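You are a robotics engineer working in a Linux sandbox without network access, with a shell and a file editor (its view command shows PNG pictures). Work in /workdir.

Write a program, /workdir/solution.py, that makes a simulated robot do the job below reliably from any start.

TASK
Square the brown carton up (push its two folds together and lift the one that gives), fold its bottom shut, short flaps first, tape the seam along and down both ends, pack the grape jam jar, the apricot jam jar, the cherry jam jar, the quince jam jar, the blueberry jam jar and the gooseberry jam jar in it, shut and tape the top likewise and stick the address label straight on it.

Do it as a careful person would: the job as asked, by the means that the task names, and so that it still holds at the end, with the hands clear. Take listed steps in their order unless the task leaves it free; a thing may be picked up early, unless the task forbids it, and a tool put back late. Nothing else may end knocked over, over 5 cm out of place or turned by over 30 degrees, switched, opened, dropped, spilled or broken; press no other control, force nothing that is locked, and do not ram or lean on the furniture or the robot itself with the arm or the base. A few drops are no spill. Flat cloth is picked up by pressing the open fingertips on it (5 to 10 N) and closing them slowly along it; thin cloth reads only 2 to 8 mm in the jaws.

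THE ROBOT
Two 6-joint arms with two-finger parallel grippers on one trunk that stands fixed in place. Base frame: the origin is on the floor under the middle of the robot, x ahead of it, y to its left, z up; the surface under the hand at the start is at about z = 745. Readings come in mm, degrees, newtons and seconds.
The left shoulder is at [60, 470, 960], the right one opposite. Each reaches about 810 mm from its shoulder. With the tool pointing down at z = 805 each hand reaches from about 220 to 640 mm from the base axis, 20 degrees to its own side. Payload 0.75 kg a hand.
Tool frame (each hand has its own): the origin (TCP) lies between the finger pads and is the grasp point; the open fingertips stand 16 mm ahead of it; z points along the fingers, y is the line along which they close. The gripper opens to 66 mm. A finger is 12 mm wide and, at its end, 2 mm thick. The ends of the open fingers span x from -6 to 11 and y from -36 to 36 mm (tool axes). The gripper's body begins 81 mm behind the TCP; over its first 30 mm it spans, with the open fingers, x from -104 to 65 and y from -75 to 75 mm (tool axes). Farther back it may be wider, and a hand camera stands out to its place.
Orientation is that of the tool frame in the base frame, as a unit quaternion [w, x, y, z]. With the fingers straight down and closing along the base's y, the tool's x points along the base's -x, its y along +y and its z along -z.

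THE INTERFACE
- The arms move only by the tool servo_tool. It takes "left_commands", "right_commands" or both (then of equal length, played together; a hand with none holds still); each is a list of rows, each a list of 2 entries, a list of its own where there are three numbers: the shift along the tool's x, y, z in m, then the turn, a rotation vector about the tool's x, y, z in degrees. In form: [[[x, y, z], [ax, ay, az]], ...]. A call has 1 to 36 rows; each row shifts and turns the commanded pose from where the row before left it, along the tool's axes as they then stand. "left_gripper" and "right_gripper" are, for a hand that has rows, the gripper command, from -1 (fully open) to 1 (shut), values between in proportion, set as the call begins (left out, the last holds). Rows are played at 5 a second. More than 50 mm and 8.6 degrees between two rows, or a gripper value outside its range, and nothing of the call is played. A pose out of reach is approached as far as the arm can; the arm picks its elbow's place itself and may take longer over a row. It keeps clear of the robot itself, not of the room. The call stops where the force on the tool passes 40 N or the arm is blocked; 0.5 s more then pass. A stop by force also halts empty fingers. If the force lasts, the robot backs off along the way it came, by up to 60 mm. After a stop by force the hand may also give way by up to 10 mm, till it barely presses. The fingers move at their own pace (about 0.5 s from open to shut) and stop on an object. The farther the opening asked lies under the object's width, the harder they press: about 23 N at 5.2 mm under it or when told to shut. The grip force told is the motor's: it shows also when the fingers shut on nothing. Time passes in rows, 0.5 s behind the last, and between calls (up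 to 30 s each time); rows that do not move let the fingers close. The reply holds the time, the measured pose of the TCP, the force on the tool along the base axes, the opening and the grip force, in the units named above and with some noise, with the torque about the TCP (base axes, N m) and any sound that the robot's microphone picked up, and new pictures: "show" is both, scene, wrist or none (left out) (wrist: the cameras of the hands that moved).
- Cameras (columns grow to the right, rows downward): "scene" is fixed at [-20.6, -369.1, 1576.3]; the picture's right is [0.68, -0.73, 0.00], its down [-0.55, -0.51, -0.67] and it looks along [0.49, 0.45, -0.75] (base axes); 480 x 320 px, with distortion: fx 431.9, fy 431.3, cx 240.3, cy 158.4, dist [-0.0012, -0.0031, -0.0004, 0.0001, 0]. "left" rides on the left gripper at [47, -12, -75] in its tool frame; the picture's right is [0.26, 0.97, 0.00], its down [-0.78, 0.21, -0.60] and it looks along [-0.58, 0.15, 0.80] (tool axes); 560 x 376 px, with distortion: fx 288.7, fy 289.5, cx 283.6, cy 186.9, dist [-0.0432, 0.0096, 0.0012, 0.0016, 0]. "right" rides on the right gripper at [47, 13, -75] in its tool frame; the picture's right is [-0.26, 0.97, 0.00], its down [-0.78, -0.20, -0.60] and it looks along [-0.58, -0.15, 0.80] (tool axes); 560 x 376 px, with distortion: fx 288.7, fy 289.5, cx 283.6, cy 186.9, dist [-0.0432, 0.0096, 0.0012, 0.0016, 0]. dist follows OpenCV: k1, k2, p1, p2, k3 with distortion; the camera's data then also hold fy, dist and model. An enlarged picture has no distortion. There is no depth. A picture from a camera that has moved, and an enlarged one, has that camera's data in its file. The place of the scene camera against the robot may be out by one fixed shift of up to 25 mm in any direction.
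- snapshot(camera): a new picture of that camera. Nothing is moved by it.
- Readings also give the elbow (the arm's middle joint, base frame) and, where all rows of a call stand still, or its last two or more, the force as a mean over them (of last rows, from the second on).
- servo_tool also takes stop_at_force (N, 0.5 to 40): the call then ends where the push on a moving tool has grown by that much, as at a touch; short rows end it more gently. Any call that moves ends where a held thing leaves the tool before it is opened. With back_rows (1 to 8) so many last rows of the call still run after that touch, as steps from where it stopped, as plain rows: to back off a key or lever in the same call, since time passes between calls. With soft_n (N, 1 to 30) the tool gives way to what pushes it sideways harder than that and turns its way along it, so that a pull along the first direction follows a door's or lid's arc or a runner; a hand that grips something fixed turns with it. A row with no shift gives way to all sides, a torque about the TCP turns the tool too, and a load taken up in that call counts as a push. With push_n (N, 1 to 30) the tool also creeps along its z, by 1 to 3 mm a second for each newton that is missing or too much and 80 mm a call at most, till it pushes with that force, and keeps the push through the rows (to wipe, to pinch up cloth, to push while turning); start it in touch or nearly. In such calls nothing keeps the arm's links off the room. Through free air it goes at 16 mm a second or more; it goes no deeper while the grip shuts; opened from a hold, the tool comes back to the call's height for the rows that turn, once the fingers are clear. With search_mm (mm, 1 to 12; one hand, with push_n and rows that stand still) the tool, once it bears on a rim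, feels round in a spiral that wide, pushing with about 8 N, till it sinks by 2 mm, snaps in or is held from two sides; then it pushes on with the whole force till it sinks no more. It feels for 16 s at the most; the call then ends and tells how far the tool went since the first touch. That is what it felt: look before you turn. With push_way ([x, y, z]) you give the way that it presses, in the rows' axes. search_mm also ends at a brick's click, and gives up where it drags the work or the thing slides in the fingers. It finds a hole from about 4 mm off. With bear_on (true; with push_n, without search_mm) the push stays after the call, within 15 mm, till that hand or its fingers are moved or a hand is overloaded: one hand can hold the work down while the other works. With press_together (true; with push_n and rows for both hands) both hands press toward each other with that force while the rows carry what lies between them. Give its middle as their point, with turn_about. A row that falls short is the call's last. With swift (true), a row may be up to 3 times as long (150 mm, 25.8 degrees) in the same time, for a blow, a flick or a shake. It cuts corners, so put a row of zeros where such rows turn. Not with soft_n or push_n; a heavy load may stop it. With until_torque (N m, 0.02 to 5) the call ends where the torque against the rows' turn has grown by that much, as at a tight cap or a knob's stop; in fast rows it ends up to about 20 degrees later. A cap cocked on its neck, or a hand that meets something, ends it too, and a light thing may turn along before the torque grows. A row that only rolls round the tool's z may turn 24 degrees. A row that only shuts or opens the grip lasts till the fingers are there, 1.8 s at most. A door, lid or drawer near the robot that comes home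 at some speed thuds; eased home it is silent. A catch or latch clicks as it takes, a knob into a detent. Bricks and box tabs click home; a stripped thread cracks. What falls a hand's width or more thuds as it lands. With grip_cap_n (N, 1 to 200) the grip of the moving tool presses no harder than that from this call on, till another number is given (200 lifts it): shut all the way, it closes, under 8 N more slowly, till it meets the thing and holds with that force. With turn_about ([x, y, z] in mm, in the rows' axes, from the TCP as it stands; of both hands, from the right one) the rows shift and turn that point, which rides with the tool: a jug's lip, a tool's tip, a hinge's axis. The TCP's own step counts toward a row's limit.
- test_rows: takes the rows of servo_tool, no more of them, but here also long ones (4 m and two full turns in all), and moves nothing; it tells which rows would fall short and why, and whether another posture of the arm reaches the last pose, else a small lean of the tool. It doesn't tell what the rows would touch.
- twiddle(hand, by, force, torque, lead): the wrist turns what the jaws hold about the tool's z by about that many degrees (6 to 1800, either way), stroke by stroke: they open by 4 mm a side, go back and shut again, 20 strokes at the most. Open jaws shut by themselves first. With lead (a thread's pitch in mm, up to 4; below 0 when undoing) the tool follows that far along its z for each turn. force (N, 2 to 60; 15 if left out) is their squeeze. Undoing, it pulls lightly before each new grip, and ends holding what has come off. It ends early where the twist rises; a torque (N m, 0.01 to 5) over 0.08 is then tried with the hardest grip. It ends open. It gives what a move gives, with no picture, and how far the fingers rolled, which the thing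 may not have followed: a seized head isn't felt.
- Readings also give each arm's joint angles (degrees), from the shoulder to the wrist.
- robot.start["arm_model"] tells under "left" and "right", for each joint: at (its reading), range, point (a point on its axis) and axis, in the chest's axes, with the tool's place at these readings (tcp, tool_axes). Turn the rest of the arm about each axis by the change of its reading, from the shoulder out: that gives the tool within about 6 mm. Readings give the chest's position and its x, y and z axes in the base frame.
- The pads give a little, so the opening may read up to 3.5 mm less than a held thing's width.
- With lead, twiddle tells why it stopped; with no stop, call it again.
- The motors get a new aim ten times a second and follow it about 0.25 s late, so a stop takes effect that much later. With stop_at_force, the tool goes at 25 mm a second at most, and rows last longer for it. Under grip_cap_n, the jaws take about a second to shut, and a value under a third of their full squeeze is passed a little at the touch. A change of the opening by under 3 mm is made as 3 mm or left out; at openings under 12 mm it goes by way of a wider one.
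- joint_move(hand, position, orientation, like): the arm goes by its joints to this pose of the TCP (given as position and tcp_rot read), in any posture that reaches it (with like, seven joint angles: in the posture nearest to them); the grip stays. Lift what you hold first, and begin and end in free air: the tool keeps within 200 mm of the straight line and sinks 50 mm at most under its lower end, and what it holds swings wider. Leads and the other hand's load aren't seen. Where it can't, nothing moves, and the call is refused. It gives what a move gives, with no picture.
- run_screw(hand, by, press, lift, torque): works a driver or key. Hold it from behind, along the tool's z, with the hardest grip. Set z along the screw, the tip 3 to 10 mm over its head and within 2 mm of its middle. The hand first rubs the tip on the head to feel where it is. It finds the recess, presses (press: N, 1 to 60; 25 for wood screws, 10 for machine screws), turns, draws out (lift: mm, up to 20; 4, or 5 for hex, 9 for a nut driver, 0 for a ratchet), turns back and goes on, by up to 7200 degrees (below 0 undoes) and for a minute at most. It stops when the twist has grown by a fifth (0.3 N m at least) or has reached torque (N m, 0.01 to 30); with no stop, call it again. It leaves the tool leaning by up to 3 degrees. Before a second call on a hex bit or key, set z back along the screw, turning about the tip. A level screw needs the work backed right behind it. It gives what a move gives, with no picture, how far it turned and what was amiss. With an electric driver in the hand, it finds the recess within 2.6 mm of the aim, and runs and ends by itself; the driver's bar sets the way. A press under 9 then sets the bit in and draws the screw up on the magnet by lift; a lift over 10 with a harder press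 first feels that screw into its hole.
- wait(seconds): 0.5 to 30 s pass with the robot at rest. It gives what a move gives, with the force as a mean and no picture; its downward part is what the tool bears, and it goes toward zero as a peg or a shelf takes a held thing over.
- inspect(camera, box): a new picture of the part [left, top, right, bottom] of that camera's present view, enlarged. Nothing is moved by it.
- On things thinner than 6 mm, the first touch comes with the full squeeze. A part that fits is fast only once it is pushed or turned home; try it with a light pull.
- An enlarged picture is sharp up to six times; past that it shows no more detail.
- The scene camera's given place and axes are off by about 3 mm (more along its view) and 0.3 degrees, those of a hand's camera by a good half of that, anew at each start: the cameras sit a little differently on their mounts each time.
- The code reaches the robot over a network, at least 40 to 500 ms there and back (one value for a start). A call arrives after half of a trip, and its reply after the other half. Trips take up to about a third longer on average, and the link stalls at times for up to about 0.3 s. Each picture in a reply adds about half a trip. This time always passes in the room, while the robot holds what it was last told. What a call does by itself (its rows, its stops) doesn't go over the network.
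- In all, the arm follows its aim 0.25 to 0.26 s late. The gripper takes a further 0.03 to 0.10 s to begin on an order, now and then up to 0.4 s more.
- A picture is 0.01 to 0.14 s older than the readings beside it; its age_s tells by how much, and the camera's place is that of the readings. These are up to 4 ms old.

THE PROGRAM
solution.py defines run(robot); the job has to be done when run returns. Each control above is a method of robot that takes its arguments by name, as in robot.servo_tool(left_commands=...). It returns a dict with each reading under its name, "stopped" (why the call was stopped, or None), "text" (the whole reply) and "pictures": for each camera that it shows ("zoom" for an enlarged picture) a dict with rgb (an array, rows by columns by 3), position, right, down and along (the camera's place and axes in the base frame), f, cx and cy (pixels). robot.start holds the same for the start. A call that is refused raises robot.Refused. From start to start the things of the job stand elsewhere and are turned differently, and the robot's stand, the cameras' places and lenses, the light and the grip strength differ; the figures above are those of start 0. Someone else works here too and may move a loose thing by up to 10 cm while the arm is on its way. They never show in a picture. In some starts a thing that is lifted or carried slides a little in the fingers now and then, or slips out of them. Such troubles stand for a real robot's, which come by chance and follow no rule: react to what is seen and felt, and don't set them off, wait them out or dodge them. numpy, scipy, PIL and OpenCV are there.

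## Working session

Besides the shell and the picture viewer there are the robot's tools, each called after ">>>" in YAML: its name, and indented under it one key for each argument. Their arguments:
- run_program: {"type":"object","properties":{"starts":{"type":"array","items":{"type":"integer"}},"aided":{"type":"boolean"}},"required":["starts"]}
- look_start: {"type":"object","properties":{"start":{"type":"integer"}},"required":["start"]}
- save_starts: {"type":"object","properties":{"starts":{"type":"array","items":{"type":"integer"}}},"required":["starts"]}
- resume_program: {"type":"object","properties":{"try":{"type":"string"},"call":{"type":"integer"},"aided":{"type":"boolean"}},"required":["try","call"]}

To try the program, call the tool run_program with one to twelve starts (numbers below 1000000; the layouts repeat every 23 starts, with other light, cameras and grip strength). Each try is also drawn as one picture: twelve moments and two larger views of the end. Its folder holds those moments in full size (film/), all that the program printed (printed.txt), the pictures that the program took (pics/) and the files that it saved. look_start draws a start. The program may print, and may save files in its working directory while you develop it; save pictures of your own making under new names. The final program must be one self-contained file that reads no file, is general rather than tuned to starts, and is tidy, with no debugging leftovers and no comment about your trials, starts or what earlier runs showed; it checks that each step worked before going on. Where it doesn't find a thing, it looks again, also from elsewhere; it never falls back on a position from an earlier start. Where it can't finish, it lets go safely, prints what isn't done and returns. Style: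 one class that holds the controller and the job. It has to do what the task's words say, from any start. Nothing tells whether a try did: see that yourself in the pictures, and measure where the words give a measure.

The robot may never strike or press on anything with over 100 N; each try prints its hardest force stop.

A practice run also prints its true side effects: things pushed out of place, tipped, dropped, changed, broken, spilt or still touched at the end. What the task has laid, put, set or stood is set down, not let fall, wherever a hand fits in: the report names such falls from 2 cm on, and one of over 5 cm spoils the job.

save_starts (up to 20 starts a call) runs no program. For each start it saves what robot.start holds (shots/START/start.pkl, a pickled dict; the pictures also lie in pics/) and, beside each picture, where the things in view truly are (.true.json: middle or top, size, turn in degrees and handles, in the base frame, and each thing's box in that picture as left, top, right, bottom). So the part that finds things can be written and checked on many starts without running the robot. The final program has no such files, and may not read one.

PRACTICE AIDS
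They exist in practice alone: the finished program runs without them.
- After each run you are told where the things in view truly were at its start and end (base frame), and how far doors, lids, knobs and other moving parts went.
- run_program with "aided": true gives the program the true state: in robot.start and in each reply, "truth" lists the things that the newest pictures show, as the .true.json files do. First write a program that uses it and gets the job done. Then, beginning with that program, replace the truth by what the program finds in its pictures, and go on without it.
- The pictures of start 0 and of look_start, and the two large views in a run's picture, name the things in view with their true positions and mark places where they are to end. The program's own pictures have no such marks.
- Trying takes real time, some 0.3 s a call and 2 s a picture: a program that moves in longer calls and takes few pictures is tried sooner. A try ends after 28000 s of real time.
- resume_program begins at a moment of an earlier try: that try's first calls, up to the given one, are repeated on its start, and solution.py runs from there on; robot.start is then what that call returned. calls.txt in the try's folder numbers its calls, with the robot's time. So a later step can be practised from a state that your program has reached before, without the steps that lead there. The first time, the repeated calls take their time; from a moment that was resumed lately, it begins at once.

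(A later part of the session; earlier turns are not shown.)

```bash
cd /workdir && cat p2_img.py p3_ctl.py
```

```text
# ---------------------------------------------------------------------- pictures

def project(view, points):
    """Pixels of base-frame points in a view; points behind the camera land far outside."""
    X = (np.asarray(points, float) - view["C"]) @ view["R"]
    z = np.maximum(X[..., 2], 1e-3)
    x, y = np.clip(X[..., 0] / z, -2, 2), np.clip(X[..., 1] / z, -2, 2)
    k1, k2, p1, p2, _ = view["dist"]
    r2 = x * x + y * y
    g = 1 + k1 * r2 + k2 * r2 * r2
    return np.stack([view["cx"] + view["f"] * (x * g + 2 * p1 * x * y + p2 * (r2 + 2 * x * x)),
                     view["cy"] + view["fy"] * (y * g + p1 * (r2 + 2 * y * y) + 2 * p2 * x * y)], -1)


def sample(image, pixels, nearest=False):
    """The image's values at an array of pixels; zero outside."""
    u = np.asarray(pixels, np.float32)
    flat = u if u.ndim == 3 else u.reshape(1, -1, 2)
    out = cv2.remap(image, flat[..., 0], flat[..., 1], cv2.INTER_NEAREST if nearest else cv2.INTER_LINEAR)
    return out.reshape(u.shape[:-1] + image.shape[2:])


def clear_of_fingers(rgb):
    """Mask of a hand's picture without the large black shapes at its lower rim."""
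    level = cv2.GaussianBlur(rgb.max(2), (0, 0), 1.5)
    dark = (level < 0.27 * np.percentile(level, 85)).astype(np.uint8)
    _, parts = cv2.connectedComponents(cv2.morphologyEx(dark, cv2.MORPH_OPEN, np.ones((5, 5))))
    rim = np.r_[parts[-1], parts[110:, 0], parts[110:, -1]]
    return cv2.erode(1 - np.isin(parts, rim[rim > 0]).astype(np.uint8), np.ones((7, 7)), borderValue=0)


def camera_pose(view, errors):
    """Where a hand's camera truly is, given the errors of the joints' zeros, of its seat and of the pedestal."""
    p, R = fk(arm_at(view["hand"], errors[12:]), view["q"] + errors[:6])
    place, axes = view["in_tool"]
    return p + R @ (place + errors[6:9]), R @ rot(errors[9:12]) @ axes


def table_features(view):
    """SIFT features of the view laid flat on the table: places, rays and descriptors."""
    cell, height = 1.25, TABLE + 5
    x, y = np.meshgrid(np.arange(170, 900, cell), np.arange(-750, 750, cell))
    plane = np.stack([x, y, np.full_like(x, height)], -1)
    pixels = project(view, plane)
    flat = sample(cv2.cvtColor(view["rgb"], cv2.COLOR_RGB2GRAY), pixels)
    mask = sample(cv2.erode(view["clear"], np.ones((7, 7))), pixels, nearest=True)
    mask[np.linalg.norm(plane - view["C"], axis=-1) > 2.0 * (view["C"][2] - TABLE)] = 0
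    sift = cv2.SIFT_create(contrastThreshold=0.01, edgeThreshold=12)
    keys = {(round(k.pt[0]), round(k.pt[1])): k for k in sift.detect(flat, mask) if k.size > 3}
    for key in keys.values():
        key.angle = 0
    keys, descriptors = sift.compute(flat, list(keys.values()))
    if len(keys) < 10:
        return None
    places = np.array([[170 + k.pt[0] * cell, -750 + k.pt[1] * cell, height] for k in keys])
    return places, (places - view["C"]) @ view["R"], np.sqrt(descriptors / descriptors.sum(1, keepdims=True))


def matched_rays(one, other):
    """Pairs of rays to the same marks on the table, from the features of two views."""
    distance = np.sqrt(np.maximum(2 - 2 * one[2] @ other[2].T, 0))
    distance[np.linalg.norm(one[0][:, None] - other[0], axis=2) > 95] = 2
    nearest, two = distance.argmin(1), np.partition(distance, 1, axis=1)
    mutual = distance.argmin(0)[nearest] == np.arange(len(nearest))
    i = np.flatnonzero(mutual & (two[:, 0] < np.minimum(0.85 * two[:, 1], 0.55)))
    if len(i) >= 10:
        _, inliers = cv2.findHomography(one[0][i, :2], other[0][nearest[i], :2], cv2.RANSAC, 2.5)
        if inliers is not None and inliers.sum() >= 10:
            i = i[inliers[:, 0] > 0][:80]
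            return np.stack([one[1][i], other[1][nearest[i]]], 1)
    return np.zeros((0, 2, 3))


class Packer:
    """The controller of both arms, the camera work and the job.

    Whatever goes wrong in a step raises RuntimeError; the step is then tried anew from a fresh look.
    """

    def __init__(self, robot):
        self.robot, self.last = robot, robot.start
        self.arm = dict(AS_READ)
        self.errors = {hand: np.zeros(14) for hand in HANDS}
        self.load = {hand: NO_LOAD for hand in HANDS}
        self.command, self.q, self.slack, self.push = {}, {}, {}, {}
        self.things = {"unseen": [block((0, -900, 0), (900, 900, TABLE + 110)),
                                  block((0, -320, 0), (20, 320, 400), vec(590, 0, TABLE), rot(EY, 20))]}
        self.box = self.gun = self.gun_home = self.grasp = self.label = None
        self.jars = {}
        for hand in HANDS:
            self.resync(hand)

    # ------------------------------------------------------------------ arm control

    def call(self, tool, **arguments):
        reply = getattr(self.robot, tool)(**arguments)
        if "left_position" in reply:
            self.last = reply
        return reply

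    def read_pose(self, hand):
        w, x, y, z = self.last[hand + "_tcp_rot"]
        return vec(*self.last[hand + "_position"]), Rotation.from_quat([x, y, z, w]).as_matrix()

    def read_joints(self, hand):
        q = np.delete(vec(*self.last[hand + "_joint angles"]), 2)
        exact = ik(AS_READ[hand], self.read_pose(hand), q)
        return q if exact is None or abs(exact - q).max() > 1 else exact

    def measured(self, hand):
        """Where the tool truly is."""
        return fk(self.arm[hand], self.read_joints(hand) + self.errors[hand][:6])

    def aim(self, hand):
        """Where the tool was last meant to be."""
        return fk(self.arm[hand], self.q[hand])

    def lag(self, hand, spot=TIP):
        """How far a point of the tool is from where it was meant to be."""
        (p, R), (p0, R0) = self.measured(hand), self.aim(hand)
        return p + R @ spot - p0 - R0 @ spot

    def resync(self, hand):
        """Take the present pose as the commanded one, as the robot does after a stop."""
        self.command[hand] = self.read_pose(hand)
        self.q[hand] = self.read_joints(hand) + self.errors[hand][:6]
        self.slack[hand], self.push[hand] = np.zeros(6), np.r_[0, 0, 0, TIP]

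    def motor_pose(self, hand):
        """The pose to command so that the soft joints come to their aim against gravity, friction and the push."""
        give = sag(self.arm[hand], self.q[hand], self.load[hand], self.push[hand])
        drag = (FRICTION + FRICTION_OF_LOAD * abs(give)) * self.slack[hand]
        return fk(AS_READ[hand], self.q[hand] - give + drag - self.errors[hand][:6])

    def check(self, reply, hands):
        short = [hand for hand in hands if f"{hand} hand out of reach" in reply["text"]]
        for hand in HANDS if reply["stopped"] else short:
            self.resync(hand)
        if reply["stopped"] or short:
            raise RuntimeError(reply["stopped"] or f"the {short[0]} hand fell short")

    def play(self, paths, grips=None, pushes=None, **options):
        """Move the hands through their lists of poses together, let them come to rest, and tell what was heard.

        On the way each hand's push goes over to the one given: a force and, if not the fingertips, its place.
        """
        count, plans, heard = max(len(poses) for poses in paths.values()), {}, ""
        for hand, poses in paths.items():
            angles = follow(self.arm[hand], poses, self.q[hand])
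            if angles is None or margin(angles - self.errors[hand][:6]) < 1.5:
                raise RuntimeError(f"the {hand} hand can't reach its place")
            angles = [self.q[hand], *angles] + [angles[-1]] * (count + 2 - len(poses))
            slack, old, plans[hand] = self.slack[hand], self.push[hand], []
            new = np.r_[(pushes or {}).get(hand, old), TIP][:6]
            for k, (before, q) in enumerate(zip(angles, angles[1:])):
                slack = np.clip(slack + (q - before) / 0.15, -1, 1)
                plans[hand].append((q, slack, old + (new - old) * min(1, (k + 1) / count)))
            plans[hand].append((angles[-1], np.zeros(6), new))
        for first in range(0, count + 3, 36):
            arguments = dict(options)
            for hand, plan in plans.items():
                rows = arguments[hand + "_commands"] = []
                for self.q[hand], self.slack[hand], self.push[hand] in plan[first:first + 36]:
                    (p0, R0), (p, R) = self.command[hand], self.motor_pose(hand)
                    share = 1 / max(1, np.linalg.norm(p - p0) / 49, np.linalg.norm(rotvec(R0.T @ R)) / 8.5)
                    shift, turn = share * (p - p0), share * rotvec(R0.T @ R)
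                    rows.append([(shift @ R0 / 1000).tolist(), turn.tolist()])
                    self.command[hand] = p0 + shift, R0 @ rot(turn)
                if hand in (grips or {}):
                    arguments[hand + "_gripper"] = float(1 - np.clip(grips[hand], 0, 66) / 33)
            reply = self.call("servo_tool", **arguments)
            self.check(reply, paths)
            heard += str(reply.get("heard", ""))
        return heard

    def move(self, hand, *waypoints, step=20.0, turn=6.0, about=TIP, grip=None, push=None, **options):
        poses = line(self.aim(hand), waypoints or [self.aim(hand)] * 2, step, turn, about)
        return self.play({hand: poses}, None if grip is None else {hand: grip},
                         None if push is None else {hand: np.r_[push, about]}, **options)

    def move_both(self, makers, *keys, step=12.0, grip=None, pushes=None):
        """Both hands go in step through the poses that their makers give for the keys."""
        paths = {hand: [self.aim(hand)] for hand in HANDS}
        for key in keys:
            legs = {hand: line(paths[hand][-1], [makers[hand](*key)], step) for hand in HANDS}
            count = max(len(leg) for leg in legs.values())
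            for hand, leg in legs.items():
                (p0, R0), (p, R) = paths[hand][-1], leg[-1]
                paths[hand] += [tips_at((p0 + R0 @ TIP) * (1 - t) + (p + R @ TIP) * t, R0 @ rot(rotvec(R0.T @ R), t))
                                for t in np.arange(1, count + 1) / count]
        self.play({hand: poses[1:] for hand, poses in paths.items()},
                  None if grip is None else dict.fromkeys(HANDS, grip), pushes)

    def shift(self, hand, by, **options):
        return self.move(hand, moved(self.aim(hand), by), **options)

    def grip(self, hand, width, **options):
        self.move(hand, grip=width, **options)
        return self.last[hand + "_gripper_width"]

    def settle(self, hand, within=1.2):
        """In free air, close up on the aim."""
        for _ in range(4):
            if np.linalg.norm(self.lag(hand)) < within:
                return
            error = self.q[hand] - self.read_joints(hand) - self.errors[hand][:6]
            self.slack[hand] = np.sign(error) * (abs(error) * LEVERS > within / 4)
            self.play({hand: [self.aim(hand)]})

    def bear(self, hand, force, spot=TIP, most=12.0):
        """Press with the force, and tell how far from the aim the surface was met; the aim goes there."""
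        way, total = unit(force), 0.0
        self.move(hand, push=force, about=spot)
        for _ in range(3):
            further = np.clip(total + self.lag(hand, spot) @ way, -most, most) - total
            if abs(further) < 1.5:
                break
            self.shift(hand, further * way, step=3)
            total += further
        return total * way

    def swing(self, hand, q):
        """Go straight to these joint angles, by the joints."""
        before = self.q[hand]
        self.q[hand], self.slack[hand], self.push[hand] = q, np.zeros(6), np.r_[0, 0, 0, TIP]
        position, axes = self.motor_pose(hand)
        x, y, z, w = Rotation.from_matrix(axes).as_quat().tolist()
        try:
            reply = self.call("joint_move", hand=hand, position=position.tolist(), orientation=[w, x, y, z],
                              like=np.insert(q - self.errors[hand][:6], 2, 0).tolist())
        except self.robot.Refused:
            self.q[hand] = before
            return False
        self.command[hand] = position, axes
        self.check(reply, [hand])
        if abs(self.read_joints(hand) + self.errors[hand][:6] - q).max() > 15:
            self.q[hand] = ik(self.arm[hand], self.aim(hand), self.read_joints(hand))
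            raise RuntimeError(f"the {hand} arm came into another posture")
        return True

    # ------------------------------------------------------------------ planning

    def fixed(self, *but):
        """Blocks round everything on the table but the carton and the things named."""
        return [PLATFORM] + [b for name, blocks in self.things.items() if name not in but for b in blocks]

    def other_arm(self, hand):
        other = HANDS[hand == "left"]
        return arm_blocks(self.arm[other], self.q[other])

    def around(self, hand):
        """Blocks round all that a hand has to keep clear of on its way."""
        return self.fixed() + self.other_arm(hand) + ([] if self.box is None else plates(self.box))

    def suits(self, hand, poses, blocks=None, width=66.0, q=None):
        """How well a path suits the arm (below 0: not at all), and its joint angles in the best posture."""
        arm = self.arm[hand]
        if any(ik(arm, pose) is None for pose in poses):
            return -999.0, None
        poses = line(poses[0], poses, 35, 12)
        firsts = [ik(arm, poses[0], flip=flip) for flip in (0, 1)] if q is None else [q]
        angles = max((follow(arm, poses, first) for first in firsts), key=comfort)
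        value, blocks = comfort(angles), self.fixed() if blocks is None else blocks
        if value > -15 and blocks:
            value = min(value, min(clearance(arm, q, blocks, width) for q in angles) - 3)
        return value, angles

    def choose(self, hand, maker, options, keys, blocks=None, width=66.0):
        """The maker of poses bound to the option that suits the arm at the keys, and how well it does."""
        def score(option):
            return self.suits(hand, [maker(*option, *key) for key in keys], blocks, width)[0]

        option, value = best(options, score)
        self.note("choose", hand, round(value), option)
        return partial(maker, *option or ()), value

    def plan(self, hand, *arguments, **options):
        maker, value = self.choose(hand, *arguments, **options)
        if value < -8:
            raise RuntimeError(f"the {hand} hand has no room")
        return maker

    def room(self, hand, q, blocks):
        """The distance of the arm and its load from the blocks."""
        room, points = clearance(self.arm[hand], q, blocks), self.load[hand][2]
        if len(points):
            p, R = fk(self.arm[hand], q)
            room = min(room, gaps(p + points @ R.T, blocks).min())
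        return room

    def route(self, hand, goal):
        """Joint angles by way of which the arm gets to the goal through free air."""
        arm, start = self.arm[hand], self.q[hand]
        blocks = self.around(hand) + [TABLE_TOP]
        ends = [(q, self.room(hand, q, blocks)) for q in (start, goal)]

        def free(a, b):
            return all(self.room(hand, q, blocks) >= min(30, *[room - 3 + abs(q - end).max() / 2 for end, room in ends])
                       for q in np.linspace(a, b, 3 + int(abs(b - a).max() / 3))[1:-1])

        def exits(q):
            pose = fk(arm, q)
            ways = [ik(arm, moved(backed(pose, back), up * EZ), q)
                    for up, back in ((70, 0), (50, 50), (0, 80), (150, 0), (130, 80))]
            return [[]] + [[way] for way in ways if margin(way) > 6 and free(q, way)]

        if free(start, goal):
            return [goal]
        random = np.random.default_rng(0)
        pairs = sorted(product(exits(start), exits(goal)), key=lambda pair: len(pair[0] + pair[1]))
        for attempt in range(len(pairs) + 600):
            (out, back), between = pairs[attempt % len(pairs)], []
            if attempt >= len(pairs):
                share = random.random(6) if attempt % 2 else random.random()
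                q = start + (goal - start) * share + random.normal([0, -15, -10, 0, 0, 0], [15, 15, 15, 20, 20, 20])
                if margin(q) < 8 or abs(q[4]) < 12 or q[2] < 30 or self.room(hand, q, blocks) < 30:
                    continue
                between = [q]
            legs = (out or [start]) + between + (back or [goal])
            if all(free(a, b) for a, b in zip(legs, legs[1:])):
                return out + between + back + [goal]
        raise RuntimeError(f"the {hand} arm finds no free way")

    def go(self, hand, *poses):
        """Travel through free air to the first pose, in the posture that suits all of them best."""
        value, angles = self.suits(hand, poses, [])
        if value < -10:
            raise RuntimeError(f"the {hand} hand can't reach its place")
        legs = self.route(hand, angles[0])
        while legs:
            if self.swing(hand, legs[0]):
                legs.pop(0)
            elif abs(legs[0] - self.q[hand]).max() > 8:
                legs.insert(0, (legs[0] + self.q[hand]) / 2)
            else:
                raise RuntimeError(f"the {hand} arm finds no free way")

    def go_both(self, makers, keys):
        for hand in HANDS:
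            self.go(hand, *[makers[hand](*key) for key in keys])

    def park(self, hand):
        self.go(hand, (vec(290, -400 * SIDE[hand], 1060), down(0)))
```

```bash
cd /workdir && cat p4_vis.py dev2.py
```

```text
    # ------------------------------------------------------------------ cameras

    def view(self, hand):
        """A new picture of a hand's camera, with the camera put where it truly is."""
        picture = self.call("snapshot", camera=hand)["pictures"][hand]
        axes = Rotation.from_matrix(np.c_[picture["right"], picture["down"], picture["along"]]).as_matrix()
        p, R = self.read_pose(hand)
        view = {key: picture[key] for key in ("rgb", "f", "fy", "cx", "cy", "dist")}
        view.update(hand=hand, q=self.read_joints(hand), in_tool=((picture["position"] - p) @ R, R.T @ axes),
                    clear=clear_of_fingers(picture["rgb"]))
        view["C"], view["R"] = camera_pose(view, self.errors[hand])
        return view

    def survey(self):
        """Pictures of the whole table from both hands, in varied postures."""
        stations = [(330, 440, 1090, 0, 0, 0), (470, 480, 1090, -45, 8, 0), (400, 260, 1080, 35, 12, 0),
                    (330, 190, 1050, 95, 0, 0), (250, 310, 960, 110, 30, -40), (430, 140, 920, 0, -20, -30),
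                    (290, 20, 1030, -10, 40, 50), (400, 40, 980, -80, 40, 50), (280, 290, 1040, -30, 40, 30)]
        views = []
        for hand in HANDS:
            self.park(hand)
        for hand, s in SIDE.items():
            for x, y, z, yaw, pitch, roll in stations:
                self.go(hand, (vec(x, -s * y, z), down(s * yaw, pitch, s * roll)))
                views.append(self.view(hand))
            self.park(hand)
        return views

    def calibrate(self, views):
        """Find the errors of both arms and their cameras that make all views agree on the table."""
        features = [(k, found) for k, found in enumerate(map(table_features, views)) if found]
        matches = [((a, b), matched_rays(one, other)) for a, one in features for b, other in features if b < a]
        pairs = np.array([pair for pair, rays in matches for _ in rays])
        if len(pairs) < 200:
            raise RuntimeError("the table shows too few marks")
        rays = np.concatenate([rays for _, rays in matches])
        spread = np.tile([2, 0.4, 0.4, 3, 3, 3, 1.8, 1.8, 1.8, 0.18, 0.18, 0.18, 0.8, 0.8], 2)

        def misfit(x):
            errors = dict(zip(HANDS, x.reshape(2, -1)))
            C, R = (np.array(a)[pairs] for a in zip(*[camera_pose(view, errors[view["hand"]]) for view in views]))
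            ways = np.einsum("nkij,nkj->nki", R, rays)
            ways /= -ways[..., 2:]
            gap, parallax = (a[:, 0, :2] - a[:, 1, :2] for a in (C + ways * (C[..., 2:] - TABLE), ways))
            size = np.linalg.norm(parallax, axis=1) + 1e-6
            across = (gap[:, 0] * parallax[:, 1] - gap[:, 1] * parallax[:, 0]) / size
            along = (gap * parallax).sum(1) / size
            raised = along - 11 * size
            return np.r_[across, np.where(abs(raised) < 0.5 * abs(along), raised, along)]

        x = np.concatenate([self.errors[hand] for hand in HANDS])
        for scale in (30, 15, 8, 4, 2, 1.5, 1, 1, 0.8, 0.8, 0.8, 0.8):
            r = misfit(x)
            J = np.array([misfit(x + d) - r for d in np.eye(len(x)) * 1e-3]).T.clip(-0.05, 0.05) / 1e-3
            weighted = J.T * (0.1 / (scale**2 + r * r))
            x = x - np.linalg.solve(weighted @ J + np.diag(spread**-2), weighted @ r + x / spread**2)
        self.note("calibrated", len(pairs), np.median(abs(misfit(x))).round(2), x.reshape(2, -1).round(2).tolist())
        if np.median(abs(misfit(x))) > 1.2:
            raise RuntimeError("the pictures don't agree")
        for hand, errors in zip(HANDS, x.reshape(2, -1)):
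            self.q[hand] = self.q[hand] + (errors - self.errors[hand])[:6]
            self.errors[hand], self.arm[hand] = errors, arm_at(hand, errors[12:])
        for view in views:
            view["C"], view["R"] = camera_pose(view, self.errors[view["hand"]])

    def look(self, hand, target, yaws, rises=(57, 66, 48), distances=(360, 400, 320)):
        """A view of the target from the first of these directions that suits the arm."""
        options = [(target, yaw, rise, distance) for distance in distances for rise in rises for yaw in yaws]
        self.go(hand, self.plan(hand, looking, options, [()], self.around(hand))())
        if self.last[hand + "_gripper_width"] < 60:
            self.grip(hand, 66)
        return self.view(hand)

    def find_carton(self, *guesses, hands=HANDS):
        """Look at the carton, which should be in one of these states, from above and aside."""
        guesses = guesses or [self.box]
        self.box = guesses[0]
        target = carton_pose(self.box)[0]
        self.track([self.look(hand, target, SIDE[hand] * vec(55, 70, 40, 85)) for hand in hands], guesses)

    def confirm(self, *hands):
        """Just before a touch: is the carton still where it was seen?"""
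        before = self.box
        self.track([self.view(hand) for hand in hands or HANDS], [before])
        if abs(self.box - before)[:3].max() > 6:
            raise RuntimeError("the carton has moved")


import pickle, traceback, copy, time, os, sys
np.set_printoptions(precision=1, suppress=True, linewidth=250)
WALLS = ('front', 'right', 'back', 'left')
def short(t): return t['name'].replace('brown carton ', '').replace(' jam jar', '')
def true_tube(T):
    """middle, axes (u, n, w) and skew from truth parts"""
    def res(x):
        K = rot(x[3:6]); u, n, w = K.T; s = u*cos(x[6]) + n*sin(x[6]); A = x[:3] - 100*u - 70*s
        P = [A, A+200*u, A+200*u+140*s, A+140*s, A]; o = []
        for k, name in enumerate(WALLS):
            d = unit(P[k+1]-P[k]); m = np.cross(w, d); c = (P[k]+P[k+1])/2 - 1.75*m
            t = T.get('brown carton' if k == 0 else name+' wall')
            if t: o += list(c - t['centre'])
            if t and k: o += list(30*(w - t['axis'])) + [2*((180-x[6] if k == 2 else x[6]) - t['now'])]
            for e, sg in (('bottom', 1), ('top', -1)):
                t = T.get(f'{name} {e} flap')
                if t:
                    pv = c + sg*HINGE[k % 2]*w
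                    o += list(pv - t['pivot']) + list(.5*(pv + 35.5*(sg*w*cos(t['now']) + m*sin(t['now'])) - t['centre'])) + list(30*(-sg*d - t['axis']))
        return np.array(o)
    if len(res(np.zeros(7))) < 15: return None
    for v in ([90,0,0], [0,0,0], [180,0,0], [-90,0,0], [0,0,120], [0,170,0], [60,60,60]):
        s = least_squares(res, np.r_[350, 0, 800, v, 60], max_nfev=60)
        if np.sqrt(np.mean(s.fun**2)) < 1.5: return s.x[:3], rot(s.x[3:6]), s.x[6]
def true_state(T, guess):
    fit = true_tube(T)
    if fit is None: return None
    M, K, th = fit; G = rot(EZ, guess[2]) @ rot(EX, guess[3]); out = []
    for S, order, flip in (((1,1,1), (0,1,2,3), 0), ((-1,-1,1), (2,3,0,1), 0), ((1,-1,-1), (2,1,0,3), 1), ((-1,1,-1), (0,3,2,1), 1)):
        A = K*S; yaw = yaw_of(A[:, 0]); roll = np.degrees(np.arctan2(A[2, 1], A[2, 2]))
        fl = [T.get(f'{WALLS[k]} {e} flap', {}).get('now', guess[5+4*i+j]) for i, e in enumerate(('top', 'bottom') if flip else ('bottom', 'top')) for j, k in enumerate(order)]
        out.append((np.trace(G.T @ A), vec(*M[:2], guess[2]+wrap(yaw-guess[2]), roll, 180-th if flip else th, *fl), M[2], np.degrees(np.arcsin(A[2, 0]))))
    return max(out, key=lambda o: o[0])[1:]
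def fmt(s): return ' '.join(f'{x:.0f}' for x in s[:2]) + ' y%.1f r%.0f k%.1f [' % tuple(s[2:5]) + ' '.join(f'{x:.0f}' for x in s[5:9]) + '|' + ' '.join(f'{x:.0f}' for x in s[9:]) + ']'
class Dev(Packer):
    SKIP = ('robot', 'last', 'f', 'LOG', 'ST', 'n', 'DATA', 'fresh', 't0')
    def __init__(s, robot):
        s.f = open('log.txt', 'w'); s.LOG = []; s.ST = {}; s.n = 0; s.T = {}; s.fresh = {}; s.DATA = []; s.stage = ''; s.quiet = 0; s.t0 = time.time()
        s.dry = getattr(robot, 'dry', False) is True
        super().__init__(robot); s.absorb(robot.start)
        if 'RESUME' in globals() and not s.dry:
            s.n, S = pickle.load(open('/workdir/runs/'+RESUME[0]+'/st.pkl', 'rb'))[RESUME[1]]; s.__dict__.update(S)
    def absorb(s, r):
        if r.get('truth') is not None and r.get('pictures'):
            s.fresh = {short(t): t for t in r['truth']}; s.T.update(s.fresh)
    def mark(s, name):
        s.ST[name] = (s.n, copy.deepcopy({k: v for k, v in s.__dict__.items() if k not in s.SKIP and not callable(v)}))
        pickle.dump(s.ST, open('st.pkl', 'wb')); s.note('MARK', name, 'call', s.n, 't%.0f' % s.last['t'], 'cpu%.0f' % time.process_time())
    def note(s, *a):
        if a[0] != 'choose' or not s.quiet: print(*a, file=s.f, flush=True)
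    def opening(s, *a):
        s.quiet += 1; r = super().opening(*a); s.quiet -= 1; return r
    def choose(s, *a, **k):
        s.quiet += 1; r = super().choose(*a, **k); s.quiet -= 1; return r
    def plan(s, hand, *a, **k):
        maker, value = s.choose(hand, *a, **k)
        if value < 8: s.note('  PLAN', hand, sys._getframe(1).f_code.co_name, round(value), [x for x in maker.args if np.ndim(x) == 0])
        if value < -8: raise RuntimeError(f"the {hand} hand has no room")
        return maker
    def call(s, tool, **a):
        r = super().call(tool, **a); s.n += 1; s.absorb(r)
        if tool in ('servo_tool', 'joint_move') and not s.dry:
            hands = [h for h in HANDS if h+'_commands' in a or a.get('hand') == h]
            o = f"{s.n} {sys._getframe(1).f_code.co_name[0]}{s.where()}"
            for h in hands: o += f" |{h[0]} {s.measured(h)[0].round()} e{s.lag(h).round(1)} F{np.array(r[h+'_ft_force']).round()} w{r[h+'_gripper_width']:.0f}"
            if r.get('stopped'): o += ' STOP ' + r['stopped'][:130]
            if r.get('heard'): o += ' HEARD ' + str(r['heard'])
            s.note('.' + ' '.join(o.replace('. ', ' ').replace('.]', ']').replace('-0 ', '0 ').replace('-0]', '0]').split()).replace('[ ', '['))
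        return r
    def where(s):
        f = sys._getframe(2)
        while f.f_code.co_name in ('play', 'move', 'swing', 'go', 'shift', 'grip', 'move_both', 'go_both', 'call', 'roll'): f = f.f_back
        return f' {f.f_code.co_name}:{f.f_lineno}'
    def view(s, hand):
        if s.dry: return {'hand': hand}
        v = super().view(hand); v['truth'] = s.fresh; v['n'] = s.n; v['arms'] = {h: (s.arm[h], s.read_joints(h)+s.errors[h][:6], s.last[h+'_gripper_width']) for h in HANDS}
        return v
    def scene(s):
        s.call('snapshot', camera='scene'); return s.fresh
    def keep(s, kind, views, **k):
        s.DATA.append(dict(kind=kind, stage=s.stage, n=s.n, views=[{**v, 'rgb': cv2.imencode('.png', v['rgb'])[1], 'clear': None} for v in views], things=copy.deepcopy(s.things), **k))
    def truth_of(s, views):
        T = {}
        for v in views: T.update(v['truth'])
        return T
    def true_box(s, views, guesses):
        T = {**s.scene(), **s.truth_of(views)}
        out = [(true_state(T, g), g) for g in guesses]
        if out[0][0] is None: return None
        return min(out, key=lambda o: abs(o[0][0]-o[1])[2:].sum())[0][0]
    def track(s, views, guesses):
        if s.dry: s.box = guesses[0]; return
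        true = s.true_box(views, guesses)
        s.keep('carton', views, guesses=list(guesses), true=true, by=sys._getframe(1).f_code.co_name)
        if true is None: s.note('  NO TRUTH'); s.box = guesses[0]; return
        s.note('  BOX', fmt(true), ' guess', fmt(guesses[0]) if abs(true-guesses[0]).max() > 2 else 'same')
        s.box = true.copy(); s.box[3] = 90*round(true[3]/90)
    def note_state(s):
        if s.dry: return
        t = true_state(s.scene(), s.box); s.note('  state', 'none' if t is None else fmt(t[0]) + ' z%.0f p%.0f' % (t[1]-TABLE, t[2]))
    def truth_things(s):
        T = s.T; f = lambda t: (vec(*t['centre'][:2], TABLE), rot(EZ, t['yaw']))
        s.things = {}
        for k, name in (('feeder', 'label feeder'), ('board', 'jam jar board')):
            a, b, c = T[name]['size']; s.things[k] = [block((-a/2, -b/2, 0), (a/2, b/2, c+(k == 'feeder')), *f(T[name]))]
        s.true_label(); s.things['feeder'].append(block((-57, -38, -4), (57, 38, 4), s.label[0], rot(EZ, yaw_of(s.label[1]))))
        t = T['jam parcel leaflet']; A = rot(EZ, t['yaw']+90)
        s.things['leaflet'] = [block((0, -210, 0), (20, 210, 282), vec(*t['centre'][:2], TABLE) - 96*A[:, 0], A @ rot(EY, 20))]
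        for n in JARS: s.true_jar(n)
        s.true_gun(); s.gun_home = s.gun
    def true_label(s):
        t = s.T['address label']; s.label = vec(*t['centre'][:2], LABEL_LEVEL), heading(t['yaw']+90)
    def true_jar(s, n):
        s.jars[n] = vec(*s.T[n]['centre'][:2]); s.things[n] = [block((-23, -23, 0), (23, 23, 67), vec(*s.jars[n], TABLE))]
    def true_gun(s):
        t = s.T['red tape gun']; s.lay_gun(vec(*t['handles'][0][:2], GUN_LEVEL), rot(EZ, t['yaw']))
    def find_things(s):
        views = s.survey()
        if not s.dry:
            s.keep('survey', views); s.calibrate(views); s.keep('calibrated', [], errors=copy.deepcopy(s.errors), true=dict(s.T))
        s.truth_things()
        t = s.T['inside']; c = vec(*t['top']) + rot(EZ, t['yaw']) @ vec(70, 42, 0)
        s.find_carton(carton(c[0], c[1], t['yaw'], 90, 2))
    def find_gun(s):
        v = s.look('right', s.gun[0] + s.gun[1] @ vec(90, 10, 0), yaw_of(s.gun[1][:, 0]) + vec(0, 20, -20), (75, 66), (300, 330))
        if not s.dry: s.keep('gun', [v], guess=s.gun, true=s.T['red tape gun']); s.true_gun()
    def confirm_gun(s):
        v = s.view('right')
        if not s.dry: s.keep('gun_near', [v], guess=s.gun, true=s.T['red tape gun'])
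    def see_grasp(s):
        v = s.view('right')
        if s.dry: s.grasp = vec(47, 0, -3), down(0, -41)
        else:
            g = s.T['red tape gun']; p, R = s.measured('right'); H = (vec(*g['handles'][0])-p) @ R; C = (vec(*g['centre'])-p) @ R; d = s.grasp[1] @ (C-H)
            droop = np.degrees(np.arctan2(-d[2], d[0])); gR = down(0, -34-droop); s.grasp = -gR @ H, gR; s.note('  droop', round(droop, 1), s.grasp[0], d)
            s.keep('grasp', [v], true=g, grasp=s.grasp, pose=(p, R))
        s.carry_gun()
    def note_roller(s, top, u):
        if s.dry: return
        g = s.scene().get('red tape gun')
        if not g: return
        H, C = vec(*g['handles'][0]), vec(*g['centre']); p, R = s.measured('right'); Z = R @ s.grasp[1].T @ EZ; d = unit(C-H); Z = unit(Z-d*(d@Z))
        X = rot(Z, -10.4) @ d; P = C + 141.5*X - 51*np.cross(Z, X); A = np.c_[u, np.cross(EZ, u), EZ]; P0 = p + R @ s.grasp[1].T @ (ROLLER - s.grasp[0])
        t = true_state(s.fresh, s.box); T = top if t is None else vec(*t[0][:2], t[1]+50.25)
        s.note('    roller', ((P-T) @ A).round(), 'vs model', ((P-P0) @ A).round(), 'box', ((T-top) @ A).round())
    def find_jar(s, name):
        if not s.dry: s.true_jar(name)
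    def confirm_jar(s, name):
        v = s.view('left')
        if not s.dry: s.keep('jar', [v], name=name, guess=s.jars[name], true=s.T[name]); s.true_jar(name)
    def note_jars(s):
        v = s.view('left')
        if s.dry: return
        M, u, w = s.upright(); s.keep('packed', [v], box=s.box)
        s.note('  jars', *[f"{n[:3]}{((vec(*t['centre'])-vec(*M[:2], TABLE)) @ np.c_[u, w, EZ]).round().astype(int).tolist()}t{t['tilt']}" for n, t in s.fresh.items() if n in JARS and n not in s.things])
    def find_label(s):
        v = s.look('right', s.label[0], yaw_of(s.label[1]) + vec(20, 0, 40), (70, 60), (240, 280))
        if not s.dry: s.keep('label', [v], guess=s.label, true=s.T['address label']); s.true_label()
    def confirm_label(s):
        v = s.view('right')
        if not s.dry: s.keep('label_near', [v], guess=s.label, true=s.T['address label'])
    def note_label(s):
        if s.dry: return
        v = [s.view(h) for h in HANDS]; s.scene(); L = s.T['address label']; M, u, w = s.upright(); s.keep('label_held', v, true=L, box=s.box)
        s.note('  label', ((vec(*L['centre'])-M) @ np.c_[u, w, EZ]).round(), 'yaw', round(wrap(L['yaw']+90-s.box[2])), 'tilt', L['tilt'], L['foot_top_z'])
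    def work(s):
        steps = s.steps(); first = 0; extra = []
        if 'RESUME' in globals() and not s.dry:
            first = RESUME[1]
            if isinstance(first, str): extra = [('tape', s.tape_end)]; first = 6 if first == 'shut1' else 17
        for k, (name, step) in [(-1, e) for e in extra] + list(enumerate(steps))[first:]:
            s.stage = name; s.note('==', k, name); s.mark(k)
            if k >= globals().get('UNTIL', 99): return
            step()
        for h in HANDS: s.park(h)
        s.note('DONE')
def run(robot):
    b = Dev(robot)
    try: b.work()
    except Exception as e: b.note(''.join(traceback.format_exc(limit=-5).splitlines(True)[1::2])[-700:], repr(e)); print('EXC', b.stage, e)
    pickle.dump(b.DATA, open('data.pkl', 'wb'))
    return b
```

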